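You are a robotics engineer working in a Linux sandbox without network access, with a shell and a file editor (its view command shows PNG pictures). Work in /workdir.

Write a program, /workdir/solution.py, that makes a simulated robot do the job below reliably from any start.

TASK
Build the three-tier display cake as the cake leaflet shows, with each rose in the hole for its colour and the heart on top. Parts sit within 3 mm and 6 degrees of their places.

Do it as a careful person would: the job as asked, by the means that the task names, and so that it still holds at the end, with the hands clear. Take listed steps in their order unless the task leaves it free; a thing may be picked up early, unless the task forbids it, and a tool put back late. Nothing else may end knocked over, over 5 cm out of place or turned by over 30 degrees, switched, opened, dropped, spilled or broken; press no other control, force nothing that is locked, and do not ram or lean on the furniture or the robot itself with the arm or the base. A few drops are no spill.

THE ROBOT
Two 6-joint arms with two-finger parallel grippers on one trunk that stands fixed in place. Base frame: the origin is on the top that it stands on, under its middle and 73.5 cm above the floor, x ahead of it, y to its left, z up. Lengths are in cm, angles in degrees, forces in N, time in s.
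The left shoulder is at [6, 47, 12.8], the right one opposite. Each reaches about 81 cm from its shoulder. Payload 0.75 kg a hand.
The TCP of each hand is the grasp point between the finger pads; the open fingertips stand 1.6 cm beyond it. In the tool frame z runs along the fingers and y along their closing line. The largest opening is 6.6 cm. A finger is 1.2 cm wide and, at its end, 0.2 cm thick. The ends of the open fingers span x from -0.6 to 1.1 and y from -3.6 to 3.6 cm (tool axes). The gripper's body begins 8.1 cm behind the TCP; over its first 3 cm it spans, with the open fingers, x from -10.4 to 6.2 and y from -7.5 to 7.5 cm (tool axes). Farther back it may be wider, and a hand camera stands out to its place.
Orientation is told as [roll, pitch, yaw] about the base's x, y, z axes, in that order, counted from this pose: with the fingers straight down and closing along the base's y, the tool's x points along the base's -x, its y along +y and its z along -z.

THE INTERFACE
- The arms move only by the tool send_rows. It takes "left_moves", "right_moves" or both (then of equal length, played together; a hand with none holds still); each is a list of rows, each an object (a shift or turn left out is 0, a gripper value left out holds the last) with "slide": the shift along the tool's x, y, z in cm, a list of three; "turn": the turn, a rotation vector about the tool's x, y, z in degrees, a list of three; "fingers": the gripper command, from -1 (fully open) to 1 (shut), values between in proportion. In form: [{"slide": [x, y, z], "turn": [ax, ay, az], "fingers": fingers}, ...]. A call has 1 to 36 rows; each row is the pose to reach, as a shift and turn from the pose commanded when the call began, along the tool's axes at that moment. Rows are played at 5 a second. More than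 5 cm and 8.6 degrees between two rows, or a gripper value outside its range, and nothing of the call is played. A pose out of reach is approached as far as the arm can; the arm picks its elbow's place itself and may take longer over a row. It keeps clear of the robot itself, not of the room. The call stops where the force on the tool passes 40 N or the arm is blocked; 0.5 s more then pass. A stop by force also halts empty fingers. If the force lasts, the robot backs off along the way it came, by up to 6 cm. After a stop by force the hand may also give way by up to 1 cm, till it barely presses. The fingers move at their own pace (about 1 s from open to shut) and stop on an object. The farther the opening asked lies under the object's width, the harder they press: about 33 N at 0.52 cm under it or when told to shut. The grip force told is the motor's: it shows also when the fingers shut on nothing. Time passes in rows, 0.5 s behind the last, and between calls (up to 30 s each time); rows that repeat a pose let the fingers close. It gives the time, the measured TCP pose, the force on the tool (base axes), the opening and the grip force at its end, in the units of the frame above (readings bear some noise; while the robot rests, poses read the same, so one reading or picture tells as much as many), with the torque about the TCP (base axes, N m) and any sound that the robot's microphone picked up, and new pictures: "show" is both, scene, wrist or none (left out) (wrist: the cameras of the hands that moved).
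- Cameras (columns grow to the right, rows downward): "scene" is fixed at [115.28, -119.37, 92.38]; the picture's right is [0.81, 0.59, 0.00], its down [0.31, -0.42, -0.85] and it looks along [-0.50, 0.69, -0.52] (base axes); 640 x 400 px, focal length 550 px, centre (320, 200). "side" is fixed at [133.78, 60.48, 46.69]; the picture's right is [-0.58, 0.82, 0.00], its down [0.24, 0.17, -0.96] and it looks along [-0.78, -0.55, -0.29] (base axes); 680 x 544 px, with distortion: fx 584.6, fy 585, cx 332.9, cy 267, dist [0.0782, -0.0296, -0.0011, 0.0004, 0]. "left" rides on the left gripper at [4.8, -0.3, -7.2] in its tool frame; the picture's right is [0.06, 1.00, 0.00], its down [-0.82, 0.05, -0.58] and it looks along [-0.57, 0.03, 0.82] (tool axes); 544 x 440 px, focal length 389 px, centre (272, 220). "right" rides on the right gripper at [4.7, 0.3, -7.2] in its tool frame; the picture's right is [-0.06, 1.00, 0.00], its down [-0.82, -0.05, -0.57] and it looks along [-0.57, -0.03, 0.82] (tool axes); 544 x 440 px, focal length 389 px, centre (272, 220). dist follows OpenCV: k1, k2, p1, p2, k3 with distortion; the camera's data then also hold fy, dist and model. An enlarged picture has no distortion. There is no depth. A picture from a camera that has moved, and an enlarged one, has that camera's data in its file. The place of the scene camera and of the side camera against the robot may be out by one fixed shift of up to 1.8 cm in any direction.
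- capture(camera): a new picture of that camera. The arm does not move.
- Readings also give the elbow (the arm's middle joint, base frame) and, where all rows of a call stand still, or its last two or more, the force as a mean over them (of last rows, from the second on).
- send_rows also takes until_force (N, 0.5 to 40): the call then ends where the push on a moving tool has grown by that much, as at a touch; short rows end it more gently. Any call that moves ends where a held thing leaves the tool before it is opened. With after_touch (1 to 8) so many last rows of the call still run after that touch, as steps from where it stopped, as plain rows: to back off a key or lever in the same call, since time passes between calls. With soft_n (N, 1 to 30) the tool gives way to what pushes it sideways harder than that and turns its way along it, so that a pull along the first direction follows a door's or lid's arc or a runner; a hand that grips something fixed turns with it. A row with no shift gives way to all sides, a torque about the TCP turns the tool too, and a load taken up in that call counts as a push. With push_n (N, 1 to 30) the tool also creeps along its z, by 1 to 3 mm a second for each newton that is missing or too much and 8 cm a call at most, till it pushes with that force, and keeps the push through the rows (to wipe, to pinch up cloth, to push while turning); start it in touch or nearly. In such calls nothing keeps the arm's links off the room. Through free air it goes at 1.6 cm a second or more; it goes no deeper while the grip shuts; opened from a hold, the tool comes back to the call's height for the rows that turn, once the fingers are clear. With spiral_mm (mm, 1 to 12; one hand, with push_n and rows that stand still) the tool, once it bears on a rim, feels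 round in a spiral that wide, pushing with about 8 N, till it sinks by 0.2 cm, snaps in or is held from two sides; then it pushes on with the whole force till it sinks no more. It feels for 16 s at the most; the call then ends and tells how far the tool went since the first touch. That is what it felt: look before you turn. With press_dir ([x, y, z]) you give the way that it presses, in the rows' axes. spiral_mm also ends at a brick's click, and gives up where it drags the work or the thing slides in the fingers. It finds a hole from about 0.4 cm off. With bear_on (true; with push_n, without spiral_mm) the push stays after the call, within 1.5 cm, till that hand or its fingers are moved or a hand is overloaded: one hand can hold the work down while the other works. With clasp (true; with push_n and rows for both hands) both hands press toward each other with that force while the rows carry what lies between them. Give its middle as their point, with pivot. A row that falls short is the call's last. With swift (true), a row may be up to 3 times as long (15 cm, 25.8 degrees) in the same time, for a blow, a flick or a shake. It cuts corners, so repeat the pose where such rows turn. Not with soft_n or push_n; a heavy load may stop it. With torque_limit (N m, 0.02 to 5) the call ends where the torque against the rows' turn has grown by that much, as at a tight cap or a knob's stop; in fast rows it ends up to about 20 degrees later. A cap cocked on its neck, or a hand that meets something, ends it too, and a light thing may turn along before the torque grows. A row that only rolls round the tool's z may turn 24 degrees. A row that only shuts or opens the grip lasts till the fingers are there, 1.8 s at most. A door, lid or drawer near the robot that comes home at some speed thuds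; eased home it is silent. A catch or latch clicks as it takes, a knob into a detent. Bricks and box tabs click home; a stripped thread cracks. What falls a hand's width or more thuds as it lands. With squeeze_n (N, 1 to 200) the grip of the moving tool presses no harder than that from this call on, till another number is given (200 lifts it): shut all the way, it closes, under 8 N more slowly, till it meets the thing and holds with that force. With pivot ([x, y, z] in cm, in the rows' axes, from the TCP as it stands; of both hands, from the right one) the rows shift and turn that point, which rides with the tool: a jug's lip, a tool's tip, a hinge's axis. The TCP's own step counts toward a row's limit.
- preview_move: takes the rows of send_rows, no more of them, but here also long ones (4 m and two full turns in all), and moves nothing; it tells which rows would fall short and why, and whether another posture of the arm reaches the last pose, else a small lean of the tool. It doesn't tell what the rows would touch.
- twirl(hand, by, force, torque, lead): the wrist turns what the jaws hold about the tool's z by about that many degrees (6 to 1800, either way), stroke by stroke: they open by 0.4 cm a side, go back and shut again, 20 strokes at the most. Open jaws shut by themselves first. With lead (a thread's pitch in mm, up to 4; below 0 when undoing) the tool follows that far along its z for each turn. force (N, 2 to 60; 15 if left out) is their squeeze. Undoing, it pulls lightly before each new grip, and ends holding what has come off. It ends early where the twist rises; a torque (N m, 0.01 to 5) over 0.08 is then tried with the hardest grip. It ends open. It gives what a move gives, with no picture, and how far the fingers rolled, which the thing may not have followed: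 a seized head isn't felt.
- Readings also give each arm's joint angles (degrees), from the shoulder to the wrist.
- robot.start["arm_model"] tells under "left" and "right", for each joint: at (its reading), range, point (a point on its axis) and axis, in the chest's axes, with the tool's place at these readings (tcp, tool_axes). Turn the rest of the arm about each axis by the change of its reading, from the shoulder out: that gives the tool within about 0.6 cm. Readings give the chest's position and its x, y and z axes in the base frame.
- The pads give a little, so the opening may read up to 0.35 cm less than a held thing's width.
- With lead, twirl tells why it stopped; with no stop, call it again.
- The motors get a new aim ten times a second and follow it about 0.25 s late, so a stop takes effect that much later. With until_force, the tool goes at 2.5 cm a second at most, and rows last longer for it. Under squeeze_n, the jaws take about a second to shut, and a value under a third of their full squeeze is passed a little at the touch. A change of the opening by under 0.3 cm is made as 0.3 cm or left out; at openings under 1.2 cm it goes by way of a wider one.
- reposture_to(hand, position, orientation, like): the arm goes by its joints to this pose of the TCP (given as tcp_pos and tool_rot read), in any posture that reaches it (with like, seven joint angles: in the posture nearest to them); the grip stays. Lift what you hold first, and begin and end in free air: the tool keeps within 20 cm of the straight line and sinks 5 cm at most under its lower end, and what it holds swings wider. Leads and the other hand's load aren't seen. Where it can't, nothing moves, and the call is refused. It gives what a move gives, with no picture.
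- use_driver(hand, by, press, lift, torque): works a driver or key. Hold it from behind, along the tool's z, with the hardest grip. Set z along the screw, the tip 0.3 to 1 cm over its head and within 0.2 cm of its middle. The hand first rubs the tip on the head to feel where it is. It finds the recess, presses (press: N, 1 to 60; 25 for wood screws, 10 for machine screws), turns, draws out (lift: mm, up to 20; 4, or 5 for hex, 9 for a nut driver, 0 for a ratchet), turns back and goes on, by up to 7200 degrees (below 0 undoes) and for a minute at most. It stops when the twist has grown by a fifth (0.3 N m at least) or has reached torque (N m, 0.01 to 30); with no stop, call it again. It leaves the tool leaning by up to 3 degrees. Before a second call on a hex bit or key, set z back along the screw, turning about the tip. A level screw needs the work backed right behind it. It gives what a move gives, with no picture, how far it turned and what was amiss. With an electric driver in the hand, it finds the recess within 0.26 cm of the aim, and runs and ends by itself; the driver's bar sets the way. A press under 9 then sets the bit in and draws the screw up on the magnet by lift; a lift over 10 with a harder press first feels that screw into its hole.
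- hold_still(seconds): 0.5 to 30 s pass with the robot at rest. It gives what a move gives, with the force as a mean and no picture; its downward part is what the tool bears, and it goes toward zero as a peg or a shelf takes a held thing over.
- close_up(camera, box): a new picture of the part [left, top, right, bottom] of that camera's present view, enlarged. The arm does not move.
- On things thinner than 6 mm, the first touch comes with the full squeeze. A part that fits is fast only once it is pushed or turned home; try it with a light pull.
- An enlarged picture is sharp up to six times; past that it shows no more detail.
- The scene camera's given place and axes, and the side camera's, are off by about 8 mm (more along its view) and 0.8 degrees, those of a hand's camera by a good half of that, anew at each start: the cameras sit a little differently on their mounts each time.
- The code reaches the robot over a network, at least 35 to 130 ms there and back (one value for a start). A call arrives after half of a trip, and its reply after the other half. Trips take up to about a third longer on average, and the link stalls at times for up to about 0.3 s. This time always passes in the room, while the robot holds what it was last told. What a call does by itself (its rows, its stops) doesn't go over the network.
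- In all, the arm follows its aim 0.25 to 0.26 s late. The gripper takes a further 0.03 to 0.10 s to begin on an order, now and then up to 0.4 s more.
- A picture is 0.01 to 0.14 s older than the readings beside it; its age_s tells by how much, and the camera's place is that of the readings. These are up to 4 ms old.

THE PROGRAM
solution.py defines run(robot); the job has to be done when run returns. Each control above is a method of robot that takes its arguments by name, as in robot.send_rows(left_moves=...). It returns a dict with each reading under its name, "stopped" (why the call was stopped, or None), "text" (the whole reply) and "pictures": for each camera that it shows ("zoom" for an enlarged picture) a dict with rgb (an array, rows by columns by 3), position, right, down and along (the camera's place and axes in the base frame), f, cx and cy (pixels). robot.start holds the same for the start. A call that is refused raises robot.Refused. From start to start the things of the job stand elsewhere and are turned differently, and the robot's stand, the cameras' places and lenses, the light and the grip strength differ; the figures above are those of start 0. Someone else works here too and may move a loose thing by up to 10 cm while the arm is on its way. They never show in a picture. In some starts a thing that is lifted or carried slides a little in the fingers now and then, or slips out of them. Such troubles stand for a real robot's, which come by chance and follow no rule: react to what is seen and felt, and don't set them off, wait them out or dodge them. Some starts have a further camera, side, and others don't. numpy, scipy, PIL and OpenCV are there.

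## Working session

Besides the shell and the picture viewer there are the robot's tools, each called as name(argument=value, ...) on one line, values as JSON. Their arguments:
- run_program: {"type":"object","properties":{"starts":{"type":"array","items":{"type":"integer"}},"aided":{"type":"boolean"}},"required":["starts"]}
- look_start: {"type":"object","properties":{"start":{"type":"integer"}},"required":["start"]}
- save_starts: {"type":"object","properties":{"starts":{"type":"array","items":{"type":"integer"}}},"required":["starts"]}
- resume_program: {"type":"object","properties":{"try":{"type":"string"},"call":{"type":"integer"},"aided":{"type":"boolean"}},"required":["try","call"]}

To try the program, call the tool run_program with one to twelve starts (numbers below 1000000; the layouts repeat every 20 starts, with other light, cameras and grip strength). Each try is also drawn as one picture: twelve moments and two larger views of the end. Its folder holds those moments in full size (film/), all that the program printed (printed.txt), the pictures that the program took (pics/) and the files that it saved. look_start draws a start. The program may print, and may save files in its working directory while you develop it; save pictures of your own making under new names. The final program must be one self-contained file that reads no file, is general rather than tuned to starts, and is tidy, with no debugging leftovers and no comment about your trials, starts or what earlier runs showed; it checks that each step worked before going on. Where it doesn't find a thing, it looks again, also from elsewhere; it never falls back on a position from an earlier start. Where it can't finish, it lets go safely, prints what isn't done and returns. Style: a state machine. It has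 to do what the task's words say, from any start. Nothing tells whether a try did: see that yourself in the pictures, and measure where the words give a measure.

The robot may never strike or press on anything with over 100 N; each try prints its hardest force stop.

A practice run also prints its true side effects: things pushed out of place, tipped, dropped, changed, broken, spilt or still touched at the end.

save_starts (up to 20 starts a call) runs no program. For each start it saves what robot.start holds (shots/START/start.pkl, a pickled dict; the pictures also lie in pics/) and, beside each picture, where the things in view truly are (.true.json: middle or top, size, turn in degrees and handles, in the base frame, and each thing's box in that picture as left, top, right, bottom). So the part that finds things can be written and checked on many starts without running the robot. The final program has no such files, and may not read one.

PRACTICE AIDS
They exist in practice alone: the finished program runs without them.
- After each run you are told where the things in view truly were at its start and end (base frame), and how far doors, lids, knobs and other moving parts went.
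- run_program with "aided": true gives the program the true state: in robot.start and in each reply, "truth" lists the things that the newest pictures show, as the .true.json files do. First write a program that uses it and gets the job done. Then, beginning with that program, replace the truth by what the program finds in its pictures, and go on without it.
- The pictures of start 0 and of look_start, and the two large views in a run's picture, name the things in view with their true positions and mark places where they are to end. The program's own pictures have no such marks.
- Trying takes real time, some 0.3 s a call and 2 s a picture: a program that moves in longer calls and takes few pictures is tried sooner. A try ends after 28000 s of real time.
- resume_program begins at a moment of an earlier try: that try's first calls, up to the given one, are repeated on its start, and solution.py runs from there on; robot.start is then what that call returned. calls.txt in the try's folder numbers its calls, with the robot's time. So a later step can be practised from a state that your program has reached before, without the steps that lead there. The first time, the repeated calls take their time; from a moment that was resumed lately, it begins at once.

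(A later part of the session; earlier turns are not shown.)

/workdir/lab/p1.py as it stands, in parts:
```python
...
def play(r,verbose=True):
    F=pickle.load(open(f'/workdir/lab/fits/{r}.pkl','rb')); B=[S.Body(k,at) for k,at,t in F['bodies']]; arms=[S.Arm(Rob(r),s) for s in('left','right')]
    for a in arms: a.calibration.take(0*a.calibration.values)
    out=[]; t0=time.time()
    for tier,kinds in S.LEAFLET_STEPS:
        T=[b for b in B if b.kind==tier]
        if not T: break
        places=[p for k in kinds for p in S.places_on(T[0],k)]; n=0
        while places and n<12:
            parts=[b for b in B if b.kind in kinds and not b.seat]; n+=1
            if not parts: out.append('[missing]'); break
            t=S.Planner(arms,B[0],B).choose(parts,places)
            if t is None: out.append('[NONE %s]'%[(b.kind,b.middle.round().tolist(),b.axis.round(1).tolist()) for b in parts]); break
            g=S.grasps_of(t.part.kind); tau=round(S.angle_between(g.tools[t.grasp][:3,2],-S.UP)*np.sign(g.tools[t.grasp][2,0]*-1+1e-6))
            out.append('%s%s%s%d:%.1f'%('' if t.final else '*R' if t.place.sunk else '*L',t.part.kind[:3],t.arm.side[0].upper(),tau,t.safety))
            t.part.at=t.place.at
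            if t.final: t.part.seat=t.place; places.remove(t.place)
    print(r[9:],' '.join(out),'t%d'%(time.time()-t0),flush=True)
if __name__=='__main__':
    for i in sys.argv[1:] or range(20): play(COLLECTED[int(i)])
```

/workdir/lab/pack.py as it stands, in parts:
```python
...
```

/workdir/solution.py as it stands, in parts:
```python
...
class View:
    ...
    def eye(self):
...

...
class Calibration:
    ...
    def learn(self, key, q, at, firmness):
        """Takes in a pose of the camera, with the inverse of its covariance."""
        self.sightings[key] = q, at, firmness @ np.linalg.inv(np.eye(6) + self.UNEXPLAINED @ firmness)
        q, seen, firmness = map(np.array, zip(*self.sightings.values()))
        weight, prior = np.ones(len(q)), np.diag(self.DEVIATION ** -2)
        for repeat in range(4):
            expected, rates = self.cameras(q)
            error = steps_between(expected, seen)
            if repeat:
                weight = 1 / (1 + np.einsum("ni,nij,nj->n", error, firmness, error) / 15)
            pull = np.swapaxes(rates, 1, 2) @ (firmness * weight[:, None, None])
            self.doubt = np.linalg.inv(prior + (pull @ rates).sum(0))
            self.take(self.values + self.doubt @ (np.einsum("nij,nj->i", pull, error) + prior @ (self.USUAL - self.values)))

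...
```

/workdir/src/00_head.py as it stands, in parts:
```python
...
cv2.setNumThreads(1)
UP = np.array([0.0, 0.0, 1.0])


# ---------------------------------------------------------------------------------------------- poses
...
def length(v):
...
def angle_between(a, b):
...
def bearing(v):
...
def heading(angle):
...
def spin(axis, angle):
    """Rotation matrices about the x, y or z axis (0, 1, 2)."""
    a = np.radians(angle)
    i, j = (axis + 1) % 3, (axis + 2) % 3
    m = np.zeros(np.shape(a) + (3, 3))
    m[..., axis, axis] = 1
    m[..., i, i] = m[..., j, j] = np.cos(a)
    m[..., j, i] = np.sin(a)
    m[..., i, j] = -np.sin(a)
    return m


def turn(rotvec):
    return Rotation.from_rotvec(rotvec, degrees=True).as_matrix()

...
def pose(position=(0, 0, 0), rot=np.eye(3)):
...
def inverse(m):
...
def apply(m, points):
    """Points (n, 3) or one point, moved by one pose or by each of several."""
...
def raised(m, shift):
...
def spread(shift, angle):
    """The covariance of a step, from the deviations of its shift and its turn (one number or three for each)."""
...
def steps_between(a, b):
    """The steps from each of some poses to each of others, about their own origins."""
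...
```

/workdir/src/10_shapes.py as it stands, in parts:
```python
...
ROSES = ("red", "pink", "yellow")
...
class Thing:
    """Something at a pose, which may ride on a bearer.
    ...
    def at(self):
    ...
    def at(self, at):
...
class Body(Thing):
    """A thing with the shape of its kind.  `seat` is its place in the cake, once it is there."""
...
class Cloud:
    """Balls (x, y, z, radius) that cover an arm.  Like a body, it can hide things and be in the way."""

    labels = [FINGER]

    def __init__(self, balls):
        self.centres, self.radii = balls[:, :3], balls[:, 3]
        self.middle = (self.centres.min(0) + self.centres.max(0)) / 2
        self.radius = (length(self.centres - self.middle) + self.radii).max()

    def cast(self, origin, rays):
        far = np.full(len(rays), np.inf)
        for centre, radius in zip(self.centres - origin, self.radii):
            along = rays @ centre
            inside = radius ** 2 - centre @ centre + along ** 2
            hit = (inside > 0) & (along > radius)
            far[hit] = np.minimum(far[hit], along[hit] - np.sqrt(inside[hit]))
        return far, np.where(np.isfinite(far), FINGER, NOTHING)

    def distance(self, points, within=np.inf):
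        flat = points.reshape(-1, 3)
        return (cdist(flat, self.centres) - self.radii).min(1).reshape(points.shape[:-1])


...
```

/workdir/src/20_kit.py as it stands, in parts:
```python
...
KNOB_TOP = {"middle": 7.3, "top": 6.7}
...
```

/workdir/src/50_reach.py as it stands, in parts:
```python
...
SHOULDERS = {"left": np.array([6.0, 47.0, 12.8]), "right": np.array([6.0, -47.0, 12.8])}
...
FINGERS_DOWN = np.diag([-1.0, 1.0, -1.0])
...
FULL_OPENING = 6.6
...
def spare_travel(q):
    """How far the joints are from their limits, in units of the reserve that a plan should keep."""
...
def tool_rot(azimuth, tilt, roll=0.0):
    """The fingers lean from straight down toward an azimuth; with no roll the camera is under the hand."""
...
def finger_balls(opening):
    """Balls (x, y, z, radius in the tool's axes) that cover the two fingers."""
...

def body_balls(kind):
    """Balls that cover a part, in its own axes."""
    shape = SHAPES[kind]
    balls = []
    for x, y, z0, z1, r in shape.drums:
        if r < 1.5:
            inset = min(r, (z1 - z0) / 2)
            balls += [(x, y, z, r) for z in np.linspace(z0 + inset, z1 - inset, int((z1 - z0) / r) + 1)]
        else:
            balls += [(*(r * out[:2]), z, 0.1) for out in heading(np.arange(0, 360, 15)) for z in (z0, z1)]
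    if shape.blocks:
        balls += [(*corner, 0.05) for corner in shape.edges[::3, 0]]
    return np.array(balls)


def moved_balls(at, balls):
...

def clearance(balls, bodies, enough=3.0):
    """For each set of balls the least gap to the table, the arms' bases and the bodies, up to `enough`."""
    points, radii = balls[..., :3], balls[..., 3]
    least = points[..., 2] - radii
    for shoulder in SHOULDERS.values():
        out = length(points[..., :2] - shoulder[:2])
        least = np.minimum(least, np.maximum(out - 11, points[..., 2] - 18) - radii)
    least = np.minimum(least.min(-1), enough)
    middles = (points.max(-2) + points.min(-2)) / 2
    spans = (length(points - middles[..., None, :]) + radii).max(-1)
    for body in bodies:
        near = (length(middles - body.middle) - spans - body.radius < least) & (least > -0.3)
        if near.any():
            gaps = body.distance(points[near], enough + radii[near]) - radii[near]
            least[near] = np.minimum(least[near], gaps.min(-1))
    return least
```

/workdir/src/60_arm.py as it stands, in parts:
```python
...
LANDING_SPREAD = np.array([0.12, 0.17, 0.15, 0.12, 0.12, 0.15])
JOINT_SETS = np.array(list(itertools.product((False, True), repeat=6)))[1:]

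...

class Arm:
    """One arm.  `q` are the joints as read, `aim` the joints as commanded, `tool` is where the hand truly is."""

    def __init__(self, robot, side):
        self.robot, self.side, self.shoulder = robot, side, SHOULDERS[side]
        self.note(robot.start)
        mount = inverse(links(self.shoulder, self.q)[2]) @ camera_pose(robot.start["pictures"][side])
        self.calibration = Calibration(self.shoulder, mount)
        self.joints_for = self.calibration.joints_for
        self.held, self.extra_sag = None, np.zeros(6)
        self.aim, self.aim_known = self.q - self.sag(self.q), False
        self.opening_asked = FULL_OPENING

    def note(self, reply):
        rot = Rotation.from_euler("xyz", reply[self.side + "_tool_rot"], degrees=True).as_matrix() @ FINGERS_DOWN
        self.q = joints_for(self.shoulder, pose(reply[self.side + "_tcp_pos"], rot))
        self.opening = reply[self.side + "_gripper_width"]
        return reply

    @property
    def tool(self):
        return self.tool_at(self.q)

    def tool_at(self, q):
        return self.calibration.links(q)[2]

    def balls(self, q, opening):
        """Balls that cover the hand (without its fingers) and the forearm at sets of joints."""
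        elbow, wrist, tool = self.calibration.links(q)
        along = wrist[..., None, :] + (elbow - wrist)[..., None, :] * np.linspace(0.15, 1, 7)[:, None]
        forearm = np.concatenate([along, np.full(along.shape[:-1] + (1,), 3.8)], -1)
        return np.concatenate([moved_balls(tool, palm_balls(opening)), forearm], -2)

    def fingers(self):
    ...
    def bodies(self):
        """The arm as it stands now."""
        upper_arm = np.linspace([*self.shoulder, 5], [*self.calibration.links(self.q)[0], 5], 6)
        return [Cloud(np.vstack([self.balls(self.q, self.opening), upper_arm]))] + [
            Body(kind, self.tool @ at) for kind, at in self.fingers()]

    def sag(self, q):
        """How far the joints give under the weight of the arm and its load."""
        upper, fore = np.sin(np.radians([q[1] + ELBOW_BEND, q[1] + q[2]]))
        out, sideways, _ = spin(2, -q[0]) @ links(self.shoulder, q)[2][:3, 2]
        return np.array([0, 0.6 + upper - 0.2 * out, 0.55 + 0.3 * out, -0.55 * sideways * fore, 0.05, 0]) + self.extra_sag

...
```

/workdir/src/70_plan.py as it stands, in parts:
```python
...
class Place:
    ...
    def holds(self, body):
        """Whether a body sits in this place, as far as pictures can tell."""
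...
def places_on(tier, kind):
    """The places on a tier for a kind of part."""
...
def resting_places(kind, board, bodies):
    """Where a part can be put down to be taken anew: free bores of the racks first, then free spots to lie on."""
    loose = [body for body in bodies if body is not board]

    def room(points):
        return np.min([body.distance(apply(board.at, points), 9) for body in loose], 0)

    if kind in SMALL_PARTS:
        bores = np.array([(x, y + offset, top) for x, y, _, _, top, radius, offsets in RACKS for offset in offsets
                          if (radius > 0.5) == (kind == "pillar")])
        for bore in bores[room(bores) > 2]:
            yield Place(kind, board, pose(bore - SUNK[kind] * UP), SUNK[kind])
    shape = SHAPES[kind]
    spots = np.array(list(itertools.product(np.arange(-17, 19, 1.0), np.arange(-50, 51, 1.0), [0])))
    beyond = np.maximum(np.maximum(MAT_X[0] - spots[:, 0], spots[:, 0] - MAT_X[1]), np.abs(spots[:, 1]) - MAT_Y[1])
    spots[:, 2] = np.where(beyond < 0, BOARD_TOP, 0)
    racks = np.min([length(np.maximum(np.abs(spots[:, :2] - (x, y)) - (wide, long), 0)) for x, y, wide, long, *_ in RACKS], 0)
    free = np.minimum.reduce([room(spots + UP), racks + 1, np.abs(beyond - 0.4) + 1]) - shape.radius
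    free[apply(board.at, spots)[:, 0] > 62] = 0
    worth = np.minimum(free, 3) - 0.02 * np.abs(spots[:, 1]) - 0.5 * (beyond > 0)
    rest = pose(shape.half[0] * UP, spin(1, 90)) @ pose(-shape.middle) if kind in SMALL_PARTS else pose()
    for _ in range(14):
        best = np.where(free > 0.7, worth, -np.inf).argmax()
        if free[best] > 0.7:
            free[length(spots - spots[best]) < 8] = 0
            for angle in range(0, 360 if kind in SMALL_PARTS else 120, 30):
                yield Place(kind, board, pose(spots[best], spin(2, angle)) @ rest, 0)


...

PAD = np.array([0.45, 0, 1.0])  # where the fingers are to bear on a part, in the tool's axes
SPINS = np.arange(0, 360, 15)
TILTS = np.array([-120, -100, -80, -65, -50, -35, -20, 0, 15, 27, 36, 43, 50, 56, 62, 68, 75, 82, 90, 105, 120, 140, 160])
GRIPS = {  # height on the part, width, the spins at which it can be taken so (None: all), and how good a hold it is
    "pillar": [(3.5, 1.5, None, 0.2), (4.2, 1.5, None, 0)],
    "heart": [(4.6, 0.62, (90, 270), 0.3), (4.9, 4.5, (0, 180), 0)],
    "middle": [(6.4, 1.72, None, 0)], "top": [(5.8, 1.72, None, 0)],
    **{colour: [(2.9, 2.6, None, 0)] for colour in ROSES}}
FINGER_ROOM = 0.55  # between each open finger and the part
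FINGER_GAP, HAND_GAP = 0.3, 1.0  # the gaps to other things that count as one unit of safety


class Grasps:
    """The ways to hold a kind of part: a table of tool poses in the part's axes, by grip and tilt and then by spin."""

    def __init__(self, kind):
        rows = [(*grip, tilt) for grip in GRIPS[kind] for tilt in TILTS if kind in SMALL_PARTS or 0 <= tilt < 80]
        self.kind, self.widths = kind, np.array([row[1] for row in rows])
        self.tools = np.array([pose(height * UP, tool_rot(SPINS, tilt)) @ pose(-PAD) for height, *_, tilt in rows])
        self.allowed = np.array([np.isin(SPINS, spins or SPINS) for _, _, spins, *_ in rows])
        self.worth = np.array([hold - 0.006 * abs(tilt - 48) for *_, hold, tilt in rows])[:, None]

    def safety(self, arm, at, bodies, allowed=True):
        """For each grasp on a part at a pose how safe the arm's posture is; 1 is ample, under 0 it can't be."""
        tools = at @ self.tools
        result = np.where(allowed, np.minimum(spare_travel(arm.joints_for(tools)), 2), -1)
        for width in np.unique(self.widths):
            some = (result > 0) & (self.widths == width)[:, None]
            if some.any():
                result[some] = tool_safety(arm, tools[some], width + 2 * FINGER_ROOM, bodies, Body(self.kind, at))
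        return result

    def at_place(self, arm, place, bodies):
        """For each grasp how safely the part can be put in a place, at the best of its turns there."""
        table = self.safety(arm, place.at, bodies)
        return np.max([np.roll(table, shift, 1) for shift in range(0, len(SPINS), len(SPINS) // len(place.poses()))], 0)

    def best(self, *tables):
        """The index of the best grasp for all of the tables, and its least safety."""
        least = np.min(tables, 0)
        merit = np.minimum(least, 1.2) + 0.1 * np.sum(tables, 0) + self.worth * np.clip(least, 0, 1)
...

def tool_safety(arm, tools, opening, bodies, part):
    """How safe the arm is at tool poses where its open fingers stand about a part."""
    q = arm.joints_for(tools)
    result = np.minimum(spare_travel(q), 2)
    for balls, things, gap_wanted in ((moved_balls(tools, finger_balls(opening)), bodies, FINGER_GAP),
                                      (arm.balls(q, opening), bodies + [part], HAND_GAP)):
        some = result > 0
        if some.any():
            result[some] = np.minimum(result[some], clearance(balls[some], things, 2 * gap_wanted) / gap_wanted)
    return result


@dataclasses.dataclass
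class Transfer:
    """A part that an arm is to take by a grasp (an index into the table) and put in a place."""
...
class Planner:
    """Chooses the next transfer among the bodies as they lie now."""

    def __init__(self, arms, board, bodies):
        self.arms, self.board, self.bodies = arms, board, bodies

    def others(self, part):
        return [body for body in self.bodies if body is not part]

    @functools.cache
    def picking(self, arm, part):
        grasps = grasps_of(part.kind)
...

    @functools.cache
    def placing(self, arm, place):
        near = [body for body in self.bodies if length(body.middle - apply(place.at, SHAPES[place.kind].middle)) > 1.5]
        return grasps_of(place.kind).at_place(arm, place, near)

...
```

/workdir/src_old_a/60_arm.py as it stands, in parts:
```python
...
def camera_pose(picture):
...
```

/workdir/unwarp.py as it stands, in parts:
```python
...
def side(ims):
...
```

```bash
cd /workdir; python3 - <<'E'
p='src/50_reach.py'; s=open(p).read()
old=s[s.index('def clearance('):]
new='''class Table:
    """The table top with the arms' bases on it, as something to keep clear of."""

    kind, middle, radius = "table", np.zeros(3), np.inf

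    @staticmethod
    def distance(points, within=np.inf):
        out = np.hypot(points[..., 0] - SHOULDERS["left"][0], np.abs(points[..., 1]) - SHOULDERS["left"][1])
        return np.minimum(points[..., 2], np.maximum(out - 11, points[..., 2] - 18))


def clearance(balls, bodies, enough=3.0):
    """For each set of balls the least gap to the bodies, up to `enough`."""
    points, radii = balls[..., :3], balls[..., 3]
    least = np.full(len(balls), float(enough))
    middles = (points.max(-2) + points.min(-2)) / 2
    spans = (length(points - middles[:, None]) + radii).max(-1)
    for body in bodies:
        near = (length(middles - body.middle) - spans - body.radius < least) & (least > -0.5)
        if near.any():
            gaps = body.distance(points[near], enough + radii[near]) - radii[near]
            least[near] = np.minimum(least[near], gaps.min(-1))
    return least


def finger_clearance(tools, opening, bodies, enough):
    """The fingers' gap at tool poses.  They may come closer to the table and the board, which a touch doesn't move."""
    balls = moved_balls(tools, finger_balls(opening))
    firm = [body for body in bodies if body.kind in ("table", "board")]
    return np.minimum(clearance(balls, firm, enough) + 0.15, clearance(balls, [b for b in bodies if b not in firm], enough))
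'''
s=s.replace(old,new).replace('def body_balls(kind):','@functools.cache\ndef body_balls(kind):')
open(p,'w').write(s)
p='src/10_shapes.py'; s=open(p).read()
s=s.replace('    labels = [FINGER]\n','    kind, labels = "arm", [FINGER]\n'); open(p,'w').write(s)
E
cat > src/55_calibration.py <<'E'

# ---------------------------------------------------------------------------------------------- calibration

class Calibration:
    """What an arm's readings miss, learnt from where pictures show its hand to be.

    The values are the joints' offsets, a step of the arm's base and a step of the tool.
    """

    USUAL = np.r_[np.zeros(12), -0.155, np.zeros(5)]
    DEVIATION = np.array([0.9, 0.3, 0.4, 2.6, 1.4, 2.5, 1.6, 1.6, 0.15, 0.25, 0.3, 0.01, 0.04, 0.04, 0.05, 0.12, 0.08, 0.01])
    UNEXPLAINED = spread(0.03, 0.09)

    def __init__(self, shoulder):
        self.shoulder = shoulder
        self.sightings = {}
        self.take(self.USUAL)
        self.doubt = np.diag(self.DEVIATION ** 2)

    def take(self, values):
        self.values = values
        self.base, self.tip = pose(self.shoulder + values[6:9], turn(values[9:12])), pose(values[12:15], turn(values[15:]))

    def links(self, q):
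        elbow, wrist, tool = links(np.zeros(3), q + self.values[:6])
        return apply(self.base, elbow), apply(self.base, wrist), self.base @ tool @ self.tip

    def joints_for(self, tool):
        return joints_for(np.zeros(3), inverse(self.base) @ tool @ inverse(self.tip)) - self.values[:6]

    def tools(self, q):
        """The tool's poses at sets of joints, and how they change with the values."""
        values, poses = self.values, []
        for step in np.vstack([1e-3 * np.eye(len(values)), np.zeros(len(values))]):
            self.take(values + step)
            poses.append(self.links(q)[2])
        return poses[-1], np.stack([steps_between(poses[-1], other) * 1e3 for other in poses[:-1]], -1)

    def hand(self, q):
        """The hand at one set of joints, with its doubt."""
        (at,), (rates,) = self.tools(q[None])
        return Thing(at, rates @ self.doubt @ rates.T + 2 * self.UNEXPLAINED)

    def learn(self, q, at, firmness):
        """Takes in a pose of the tool, with the inverse of its covariance.  It replaces one at like joints."""
        self.sightings[tuple(q // 3)] = q, at, firmness @ np.linalg.inv(np.eye(6) + self.UNEXPLAINED @ firmness)
        q, seen, firmness = map(np.array, zip(*self.sightings.values()))
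        weight, prior = np.ones(len(q)), np.diag(self.DEVIATION ** -2)
        for repeat in range(4):
            expected, rates = self.tools(q)
            error = steps_between(expected, seen)
            if repeat:
                weight = 1 / (1 + np.einsum("ni,nij,nj->n", error, firmness, error) / 15)
            pull = np.swapaxes(rates, 1, 2) @ (firmness * weight[:, None, None])
            self.doubt = np.linalg.inv(prior + (pull @ rates).sum(0))
            self.take(self.values + self.doubt @ (np.einsum("nij,nj->i", pull, error) + prior @ (self.USUAL - self.values)))
E
python3 - <<'E'
p='/workdir/src/60_arm.py'; s=open(p).read()
old=s[s.index('class Arm:'):s.index('    def balls(self')]
new='''class Arm:
    """One arm.  `q` are the joints as read, `aim` the joints as commanded, `hand` is where the tool truly is."""

    def __init__(self, robot, side):
        self.robot, self.side, self.shoulder = robot, side, SHOULDERS[side]
        self.calibration, self.correction = Calibration(self.shoulder), np.eye(4)
        self.hand, self.held = Thing(np.eye(4)), None
        self.note(robot.start)
        self.mount = inverse(links(self.shoulder, self.q)[2]) @ camera_pose(robot.start["pictures"][side])
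        self.extra_sag, self.opening_asked = np.zeros(6), FULL_OPENING
        self.aim, self.aim_known = self.q - self.sag(self.q), False

    def note(self, reply):
        rot = Rotation.from_euler("xyz", reply[self.side + "_tool_rot"], degrees=True).as_matrix() @ FINGERS_DOWN
        self.q = joints_for(self.shoulder, pose(reply[self.side + "_tcp_pos"], rot))
        self.opening = reply[self.side + "_gripper_width"]
        self.hand.at = self.tool_at(self.q)
        return reply

    def tool_at(self, q):
        return self.correction @ self.calibration.links(q)[2]

    def joints_for(self, tool):
        return self.calibration.joints_for(inverse(self.correction) @ tool)

'''
s=s.replace(old,new)
s=s.replace('Body(kind, self.tool @ at) for','Body(kind, self.hand.at @ at) for')
s=s.replace('''    def sag(self, q):''','''    def gaps(self, q, bodies, enough):
        """The least gap of the arm, and of what it holds, to the bodies at each set of joints."""
        tools, opening = self.tool_at(q), max(self.opening, self.opening_asked)
        balls = [self.balls(q, opening), moved_balls(tools, finger_balls(opening)[::3])]
        if self.held:
            balls.append(moved_balls(tools @ self.held.offset, body_balls(self.held.kind)))
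        return clearance(np.concatenate(balls, -2), [body for body in bodies if body is not self.held], enough)

    def route(self, goal, bodies, margin=2.5):
        """Joint angles that lead clear of the bodies to the goal, or None.  Near its ends the margin is less."""
        ends = np.array([self.q, goal])
        end_places, end_gaps = self.tool_at(ends)[:, :3, 3], self.gaps(ends, bodies, margin)

        def is_free(start, end):
            q = np.linspace(start, end, int(np.abs((end - start) * [1, 1, 0.8, 0.4, 0.4, 0.25]).max() / 1.5) + 3)
            tools = self.tool_at(q)
            needed = (end_gaps - 0.15 + 0.3 * length(tools[:, None, :3, 3] - end_places)).min(1)
            if self.held and self.held.kind in KNOB_TOP and angle_between((tools @ self.held.offset)[:, :3, 2], UP).max() > 25:
                return False
            return (self.gaps(q, bodies, margin) >= np.minimum(needed, margin - 0.01)).all()

        if is_free(*ends):
            return [goal]
        lifted = []
        for q in ends:
            tool, inward = self.tool_at(q), -heading(q[0])
            options = self.joints_for(np.array([raised(tool, rise * UP + back * inward) for rise, back in LIFTS]))
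            lifted.append([q] + [option for option in options if spare_travel(option) > 0 and is_free(q, option)])
        paths = [[a, b] for a in lifted[0] for b in lifted[1]]
        paths += [[a, (a + b) / 2 - [0, up, 0, 0, 0, 0], b] for a, b in paths for up in (10, 25)]
        paths.sort(key=lambda path: np.abs(np.diff([self.q, *path, goal], axis=0)).max(1).sum())
        for _ in range(150):
            a, b = (options[RANDOM.integers(len(options))] for options in lifted)
            paths.append([a, (a + b) / 2 + RANDOM.normal([0, -15, 0, 0, 0, 0], [25, 15, 20, 30, 25, 30]), b])
        for path in paths:
            if spare_travel(path[1]) > -0.1 and all(is_free(a, b) for a, b in zip(path, path[1:])):
                path = [self.q, *path, goal]
                return [b for a, b in zip(path, path[1:]) if np.abs(a - b).max() > 1e-6]
        return None

    def sag(self, q):''')
s=s.replace('''JOINT_SETS =''','''LIFTS = ((3, 0), (6, 0), (6, 3), (10, 2), (15, 5), (21, 8), (28, 12))  # ways up and toward the shoulder, for detours
JOINT_SETS =''')
open(p,'w').write(s)
p='/workdir/src/00_head.py'; s=open(p).read()
s=s.replace("UP = np.array([0.0, 0.0, 1.0])\n","UP = np.array([0.0, 0.0, 1.0])\nRANDOM = np.random.default_rng(0)\n").replace("    return m\n\n\n\ndef spread","    return m\n\n\ndef spread")
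open(p,'w').write(s)

p='/workdir/src/70_plan.py'; s=open(p).read()
old=s[s.index('PAD = np.array'):s.index('    def at_place(')]
new='''PAD = np.array([0.45, 0, 1.0])  # where the fingers are to bear on a part, in the tool's axes
SPINS = np.arange(0, 360, 15)
TILTS = (-120, -100, -80, -65, -50, -35, -20, 0, 15, 27, 36, 43, 50, 56, 62, 68, 75, 82, 90, 105, 120, 140, 160)
FINGER_ROOM = 0.35  # the least between each open finger and the part
FINGER_GAP, HAND_GAP = 0.3, 1.0  # the gaps to other things that count as one unit of safety


@dataclasses.dataclass
class Grip:
    """A way to pinch a part.  The pad lies `short` of the part's axis, toward the hand."""

    height: float
    width: float
    worth: float = 0
    spins: tuple = tuple(SPINS)
    tilts: tuple = TILTS
    roll: float = 0
    short: float = 0


GRIPS = {
    "pillar": [Grip(3.5, 1.8, 0.2), Grip(4.2, 1.8)],
    "heart": [Grip(4.4, 0.62, 0.3, (90, 270)), Grip(4.9, 4.5, 0.1, (0, 180)), Grip(4.9, 4.5, 0, (0, 180), short=0.45)],
    "middle": [Grip(6.4, 1.74, tilts=TILTS[7:17])], "top": [Grip(5.8, 1.74, tilts=TILTS[7:17])],
    **{colour: [Grip(2.8, 2.6), Grip(2.7, 2.6, -0.1, tilts=TILTS[-3:]),
                *(Grip(1.85, 3.7, -0.3, tilts=(90,), roll=roll) for roll in (90, -90))] for colour in ROSES}}


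class Grasps:
    """The ways to hold a kind of part: a table of tool poses in the part's axes, by grip and tilt and then by spin."""

    def __init__(self, kind):
        rows = [(grip, tilt) for grip in GRIPS[kind] for tilt in grip.tilts]
        self.kind, self.widths = kind, np.array([grip.width for grip, _ in rows])
        self.tools = np.array([pose(grip.height * UP - grip.short * np.sign(tilt) * heading(SPINS),
                                    tool_rot(SPINS, tilt, grip.roll)) @ pose(-PAD) for grip, tilt in rows])
        self.allowed = np.array([np.isin(SPINS, grip.spins) for grip, _ in rows])
        self.worth = np.array([grip.worth - 0.006 * abs(tilt - 48) for grip, tilt in rows])[:, None]

    def safety(self, arm, at, bodies, allowed=True):
        """For each grasp on a part at a pose how safe the arm's posture is; 1 is ample, under 0 it can't be."""
        tools = at @ self.tools
        result = np.where(allowed, spare_travel(arm.joints_for(tools)), -1)
        for width in np.unique(self.widths):
            some = (result > 0) & (self.widths == width)[:, None]
            if some.any():
                result[some] = tool_safety(arm, tools[some], width + 2 * FINGER_ROOM, bodies, Body(self.kind, at))
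        return result

'''
s=s.replace(old,new)
old=s[s.index('def tool_safety('):s.index('@dataclasses.dataclass\nclass Transfer')]
new='''def tool_safety(arm, tools, opening, bodies, part):
    """How safe the arm is at tool poses where its open fingers stand about a part."""
    q = arm.joints_for(tools)
    result = np.minimum(spare_travel(q), spare_travel(arm.joints_for(raised(tools, 3 * UP))) + 0.5).clip(None, 2)
    some = result > 0
    if some.any():
        result[some] = np.minimum(result[some], finger_clearance(tools[some], opening, bodies, 2 * FINGER_GAP) / FINGER_GAP)
    some = result > 0
    if some.any():
        result[some] = np.minimum(result[some], clearance(arm.balls(q[some], opening), bodies + [part], 2 * HAND_GAP) / HAND_GAP)
    return result


'''
s=s.replace(old,new)
s=s.replace('''        self.arms, self.board, self.bodies = arms, board, bodies
''','''        self.arms, self.board, self.bodies = arms, board, bodies
        self.picking, self.placing = functools.cache(self.picking), functools.cache(self.placing)
''').replace('''    @functools.cache
    def picking''','    def picking').replace('''    @functools.cache
    def placing''','    def placing')
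s=s.replace('''    loose = [body for body in bodies if body is not board]
''','''    loose = [body for body in bodies if body.kind not in ("table", "board")]
''')
open(p,'w').write(s)
p='/workdir/lab/p1.py'; s=open(p).read()
s=s.replace("S.Planner(arms,B[0],B)","S.Planner(arms,B[0],B+[S.Table])").replace("if __name__","    return B,arms\nif __name__")
s=s.replace("tau,t.safety))","tau,t.safety)+'e'*bool(g.widths[t.grasp[0]]==3.7))")
open(p,'w').write(s)
E
python3 lab/p1.py 2>&1 | sed -E 's/[a-z]{3}[LR]-?[0-9]+:(1\.[0-9]|2\.0) /. /g' | cut -c1-330
```

```text
0 . . . . . . . . *L. . . . . *LpilR90:0.7 pilR75:0.7 . . *L. . . [missing] t11
1 . . . . . . . . . . pilR82:0.7 . . . . [NONE [('yellow', [57.0, 5.0, 3.0], [-0.0, -0.0, 1.0])]] . [missing] t10
10 . . . pinL43:0.7 . . . . *LpinR105:0.4 pinR62:0.8 . . . . *L. . yelR50:0.6 [missing] . [missing] t12
22 . . . redR-20:0.8 . . . . [NONE [('pink', [68.0, -1.0, 3.0], [0.0, -0.0, 1.0])]] . . . . . . [NONE [('yellow', [57.0, -30.0, 2.0], [1.0, 0.2, 0.2])]] . *L. . t14
26 . . . . . . . . . . . . . . . *L. . . . t8
27 . . . . . . . . . . . . . . . *L. . . . t8
3 . . . . . . . *R. . pinL56:0.2 . . . . . . [NONE [('yellow', [70.0, -25.0, 2.0], [-0.0, 0.0, 1.0])]] . heaL105:0.9 t12
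4 . . . . . . . . . . . . . . . . . [NONE [('heart', [64.0, 0.0, 5.0], [0.7, 0.6, -0.4])]] t15
5 . . . . . . . . . . . . . . *L. . [missing] . . t9
8 . . . . . . . . . . . . . . . . . . t5
9 . . . . . . . . . . . . . . . *L. . . . t9
11 . . . . . . . . . . . . . . . *L. . . . t8
12 . . . . . . . . *L. . . . . . . [NONE [('yellow', [52.0, -14.0, 3.0], [0.0, -0.0, 1.0]), ('yellow', [58.0, -2.0, 3.0], [0.0, 0.0, 1.0])]] . [NONE [('heart', [53.0, 27.0, 2.0], [-0.2, 0.9, 0.3])]] t23
13 . . . . . . . . . . . . . . . *L. . [missing] t10
14 . . . . . . . . . . . . . yelR82:0.8 . [NONE [('yellow', [29.0, -31.0, 2.0], [-0.0, -0.0, -1.0])]] . [NONE [('heart', [61.0, 17.0, 2.0], [-0.3, -0.9, -0.1])]] t15
15 . . . . . . . . . . . . . . *L. . *LyelR120:0.9 . . *L. . t18
16 . . . . . . . . *L. . . . . . . . [NONE [('yellow', [36.0, -31.0, 3.0], [0.0, 0.0, 1.0])]] . heaL120:0.4 t14
17 . . . . pinR82:0.9 . . . . . . . . . . [NONE [('yellow', [69.0, 3.0, 2.0], [-0.0, 0.0, 1.0])]] [missing] t6
18 . . . . . . . . *L. . . . . . . . *L. . . . t10
19 . . . . . . . . *L. . . . . . . . *L. . . [NONE [('heart', [61.0, 4.0, 2.0], [-0.8, -0.5, -0.1])]] t18
```

```bash
cd /workdir; cat > lab/p2.py <<'E'
from p1 import *
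def show(T,g):
    rows=[(gr,t) for gr in S.GRIPS[g.kind] for t in gr.tilts]
    return ' '.join('%d:%s'%(rows[i][1],'%.1f'%T[i].max()) for i in range(len(T)) if T[i].max()>0)
for i in sys.argv[1:]:
    B,arms=play(COLLECTED[int(i)]); P=S.Planner(arms,B[0],B+[S.Table]); mid=[b for b in B if b.kind=='middle'][0]
    P.bodies=[b for b in P.bodies if not(b.kind in('top',) and b.seat)]
    for p in S.places_on(mid,'yellow'):
        if any(p.holds(b) for b in B): continue
        print('  place',p.at[:3,3],'az',S.bearing(p.at[:3,3]-mid.at[:3,3]).round(),[a.side[0]+' '+show(P.placing(a,p),S.grasps_of('yellow')) for a in arms])
    for b in B[2:]:
        if b.kind in S.SMALL_PARTS and not b.seat: print('  pick',b.kind,b.middle,b.axis,[a.side[0]+' '+show(P.picking(a,b),S.grasps_of(b.kind)) for a in arms])
E
python3 lab/p2.py 1 3 6 12 14 16 17 19 2>&1 | sed -E 's/[a-z]{3}[LR]-?[0-9]+:(1\.[0-9]|2\.0) /. /g' | cut -c1-400
```

```text
1 . . . . . . . . . . pilR82:0.7 . . . . [NONE [('yellow', [57.0, 5.0, 3.0], [-0.0, -0.0, 1.0])]] . [missing] t7
  place [46.88 -2.5  14.44] az 0.0 ['l ', 'r -65:0.5 27:0.1 68:0.5 75:0.8 82:1.0']
  pick yellow [56.6   5.1   3.01] [-0. -0.  1.] ['l -50:1.6 -35:2.0 -20:1.1 27:2.0 36:2.0 43:2.0 50:2.0 56:2.0 62:1.5 68:0.4', 'r ']
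22 . . . redR-20:0.8 . . . . [NONE [('pink', [68.0, -1.0, 3.0], [0.0, -0.0, 1.0])]] . . . . . . [NONE [('yellow', [57.0, -30.0, 2.0], [1.0, 0.2, 0.2])]] . *L. . t11
  place [57.87  2.55 14.45] az 6.0 ['l ', 'r ']
  pick pink [68.   -1.01  3.  ] [ 0. -0.  1.] ['l ', 'r ']
  pick yellow [ 56.98 -29.98   2.31] [0.97 0.17 0.19] ['l ', 'r -100:0.4 -80:0.5 75:0.6 82:0.6 90:0.6 105:0.6 120:0.4 120:0.7']
3 . . . . . . . *R. . pinL56:0.2 . . . . . . [NONE [('yellow', [70.0, -25.0, 2.0], [-0.0, 0.0, 1.0])]] . heaL105:0.9 t11
  place [61.78  0.48 14.46] az -0.0 ['l ', 'r ']
  pick yellow [ 69.5  -24.91   1.81] [-0.  0.  1.] ['l ', 'r -50:0.8 -35:2.0 27:2.0 36:2.0 43:2.0 50:1.5 56:0.9 62:0.3']
12 . . . . . . . . *L. . . . . . . [NONE [('yellow', [52.0, -14.0, 3.0], [0.0, -0.0, 1.0]), ('yellow', [58.0, -2.0, 3.0], [0.0, 0.0, 1.0])]] . [NONE [('heart', [53.0, 27.0, 2.0], [-0.2, 0.9, 0.3])]] t25
  place [46.87  2.49 14.45] az -0.0 ['l -65:0.5 27:0.1 68:0.5 75:0.8 82:1.0', 'r ']
  place [40.27  6.3  14.43] az 120.0 ['l -80:1.3 -65:1.6 -50:1.4 -35:1.3 -20:1.4 0:0.5 15:1.4 27:1.2 36:1.1 43:1.1 50:1.1 56:1.2 62:1.3 68:1.4 75:1.5 82:1.3 90:0.7', 'r ']
  pick yellow [ 52.2  -14.21   3.  ] [ 0. -0.  1.] ['l ', 'r -50:0.5 -35:2.0 -20:2.0 0:2.0 15:2.0 27:2.0 36:2.0 43:2.0 50:1.8 56:1.0 62:0.3 68:0.3']
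  pick yellow [57.9  -1.72  3.03] [0. 0. 1.] ['l ', 'r -35:1.4 36:1.3 43:1.9 50:2.0 56:2.0 62:1.6 68:0.5']
  pick heart [52.57 27.23  2.3 ] [-0.24  0.93  0.26] ['l ', 'r ']
14 . . . . . . . . . . . . . yelR82:0.8 . [NONE [('yellow', [29.0, -31.0, 2.0], [-0.0, -0.0, -1.0])]] . [NONE [('heart', [61.0, 17.0, 2.0], [-0.3, -0.9, -0.1])]] t16
  place [51.87  2.49 14.44] az 0.0 ['l ', 'r ']
  pick yellow [ 29.1  -31.21   1.81] [-0. -0. -1.] ['l ', 'r 140:0.9 160:1.0 140:1.3 160:1.3']
  pick heart [60.58 16.63  1.87] [-0.34 -0.93 -0.11] ['l ', 'r ']
16 . . . . . . . . *L. . . . . . . . [NONE [('yellow', [36.0, -31.0, 3.0], [0.0, 0.0, 1.0])]] . heaL120:0.4 t17
  place [51.87  2.49 14.45] az -0.0 ['l ', 'r ']
  pick yellow [ 36.41 -30.8    2.98] [0. 0. 1.] ['l ', 'r -50:2.0 -35:2.0 -20:2.0 0:2.0 15:2.0 27:2.0 36:2.0 43:2.0 50:2.0 56:2.0 62:2.0 68:1.6 75:0.4']
17 . . . . pinR82:0.9 . . . . . . . . . . [NONE [('yellow', [69.0, 3.0, 2.0], [-0.0, 0.0, 1.0])]] [missing] t8
  place [51.88  2.5  14.43] az -0.0 ['l ', 'r ']
  pick yellow [69.49  3.4   1.8 ] [-0.  0.  1.] ['l 62:0.3', 'r ']
  pick heart [50.17 32.85  1.86] [-0.46  0.88 -0.12] ['l -120:1.1 -100:1.4 -80:1.1 -65:0.9 -50:0.8 -35:0.9 50:1.1 56:1.0 62:1.0 68:1.1 75:1.1 82:1.2 90:1.3 105:1.2 120:1.0 140:0.3', 'r ']
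19 . . . . . . . . *L. . . . . . . . *L. . . [NONE [('heart', [61.0, 4.0, 2.0], [-0.8, -0.5, -0.1])]] t21
  pick heart [60.75  4.46  1.89] [-0.83 -0.55 -0.11] ['l ', 'r ']
```

```bash
cd /workdir; cat > lab/p3.py <<'E'
from p1 import *
B,arms=play(COLLECTED[16]); mid=[b for b in B if b.kind=='middle'][0]; B=[b for b in B if b.kind not in('top','heart')]
p=S.places_on(mid,'yellow')[0]; print(p.at[:3,3]); a=arms[0]
for tilt in(20,27,36,43):
  for az in(-30,-40,-50,-60):
    T=S.pose(p.at[:3,3]+[0,0,2.8],S.tool_rot(az,tilt))@S.pose(-S.PAD); q=a.joints_for(T)
    f=[(round(S.clearance(S.moved_balls(T[None],S.finger_balls(3.3)),[b])[0],2),b.kind) for b in B]; h=[(round(S.clearance(a.balls(q[None],3.3),[b])[0],2),b.kind) for b in B]
    print(tilt,az,q.round(),S.spare_travel(q).round(1),S.spare_travel(a.joints_for(S.raised(T,3*S.UP))).round(1),[(float(x),k) for x,k in sorted(f)[:2]],[(float(x),k) for x,k in sorted(h)[:1]])
E
python3 lab/p3.py | tail -17; tail -1 net/v1.log
```

```text
[51.87  2.49 14.45]
20 -30 [-46.  56.  11.   5.  94. -15.] -0.9 -0.9 [(-0.21, 'pillar'), (0.39, 'middle')] [(0.26, 'pillar')]
20 -40 [-45.  56.  11.   2.  93.  -4.] -0.9 -0.9 [(-0.15, 'pillar'), (0.39, 'middle')] [(0.07, 'pillar')]
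20 -50 [-43.  56.  11.  -2.  93.   6.] -0.9 -0.9 [(0.05, 'pillar'), (0.39, 'middle')] [(0.08, 'pillar')]
20 -60 [-42.  56.  11.  -6.  94.  16.] -0.9 -0.9 [(-0.15, 'pillar'), (0.39, 'middle')] [(0.55, 'pillar')]
27 -30 [-46.  47.  29.   8.  78. -16.] 1.1 -0.9 [(-0.32, 'pillar'), (0.36, 'middle')] [(0.96, 'leaflet')]
27 -40 [-45.  45.  32.   2.  76.  -5.] 1.5 -0.9 [(-0.13, 'pillar'), (0.36, 'middle')] [(0.46, 'pillar')]
27 -50 [-43.  45.  32.  -3.  76.   7.] 1.4 -0.9 [(-0.07, 'pillar'), (0.36, 'middle')] [(0.3, 'pillar')]
27 -60 [-42.  47.  28.  -8.  79.  18.] 1.0 -0.9 [(-0.05, 'pillar'), (0.26, 'pillar')] [(0.64, 'pillar')]
36 -30 [-47.  36.  53.  12.  57. -21.] 3.7 2.9 [(-0.3, 'pillar'), (0.34, 'middle')] [(-0.02, 'pillar')]
36 -40 [-45.  35.  55.   4.  55.  -6.] 4.0 3.2 [(-0.05, 'pillar'), (0.34, 'middle')] [(-0.49, 'pillar')]
36 -50 [-43.  35.  54.  -5.  55.   9.] 3.9 3.2 [(-0.08, 'pillar'), (0.01, 'middle')] [(-0.4, 'pillar')]
36 -60 [-41.  36.  52. -13.  58.  23.] 3.7 2.9 [(-0.15, 'pillar'), (0.01, 'middle')] [(0.47, 'pillar')]
43 -30 [-48.  31.  64.  17.  45. -26.] 5.0 4.4 [(-0.32, 'pillar'), (0.34, 'middle')] [(-0.69, 'pillar')]
43 -40 [-45.  30.  66.   5.  42.  -8.] 5.2 4.6 [(-0.13, 'pillar'), (-0.03, 'pillar')] [(-1.14, 'pillar')]
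43 -50 [-42.  30.  66.  -8.  42.  11.] 5.2 4.6 [(-0.18, 'middle'), (0.02, 'pillar')] [(-0.59, 'pillar')]
43 -60 [-40.  31.  63. -19.  46.  29.] 4.9 4.3 [(-0.09, 'pillar'), (-0.06, 'middle')] [(0.44, 'pillar')]
9000 loss 0.2858 t 2095
```

```bash
cd /workdir; python3 lab/pack.py v1; cat >> lab/p3.py <<'E'
T=S.pose(p.at[:3,3]+[0,0,2.8],S.tool_rot(-40,36))@S.pose(-S.PAD); bl=S.moved_balls(T,S.finger_balls(3.3))
for b in B:
    if b.kind=='pillar': d=b.distance(bl[:,:3]); print(b.at[:3,3],d.min().round(2),bl[d.argmin()],S.finger_balls(3.3)[d.argmin()])
E
python3 lab/p3.py | tail -6
```

```text
194893
[42.89  2.5   5.2 ] 8.34 [48.36  1.58 18.38  0.05] [ 1.49 -2.96 -1.15  0.05]
[49.79 -1.49  5.21] 5.34 [50.72  1.24 16.51  0.05] [ 0.95 -1.7   1.55  0.05]
[49.79  6.48  5.21] 5.96 [52.9   3.85 16.51  0.05] [0.95 1.7  1.55 0.05]
[44.57  2.5  14.3 ] 0.51 [45.53  2.06 20.66  0.05] [ 2.15 -4.41 -4.45  0.05]
[48.92 -0.02 14.31] 0.0 [49.34  0.18 20.81  0.05] [-1.28 -3.4  -2.15  0.05]
[48.92  5.01 14.31] 1.2 [50.45  6.53 19.83  0.05] [ 1.91  2.18 -3.25  0.05]
```

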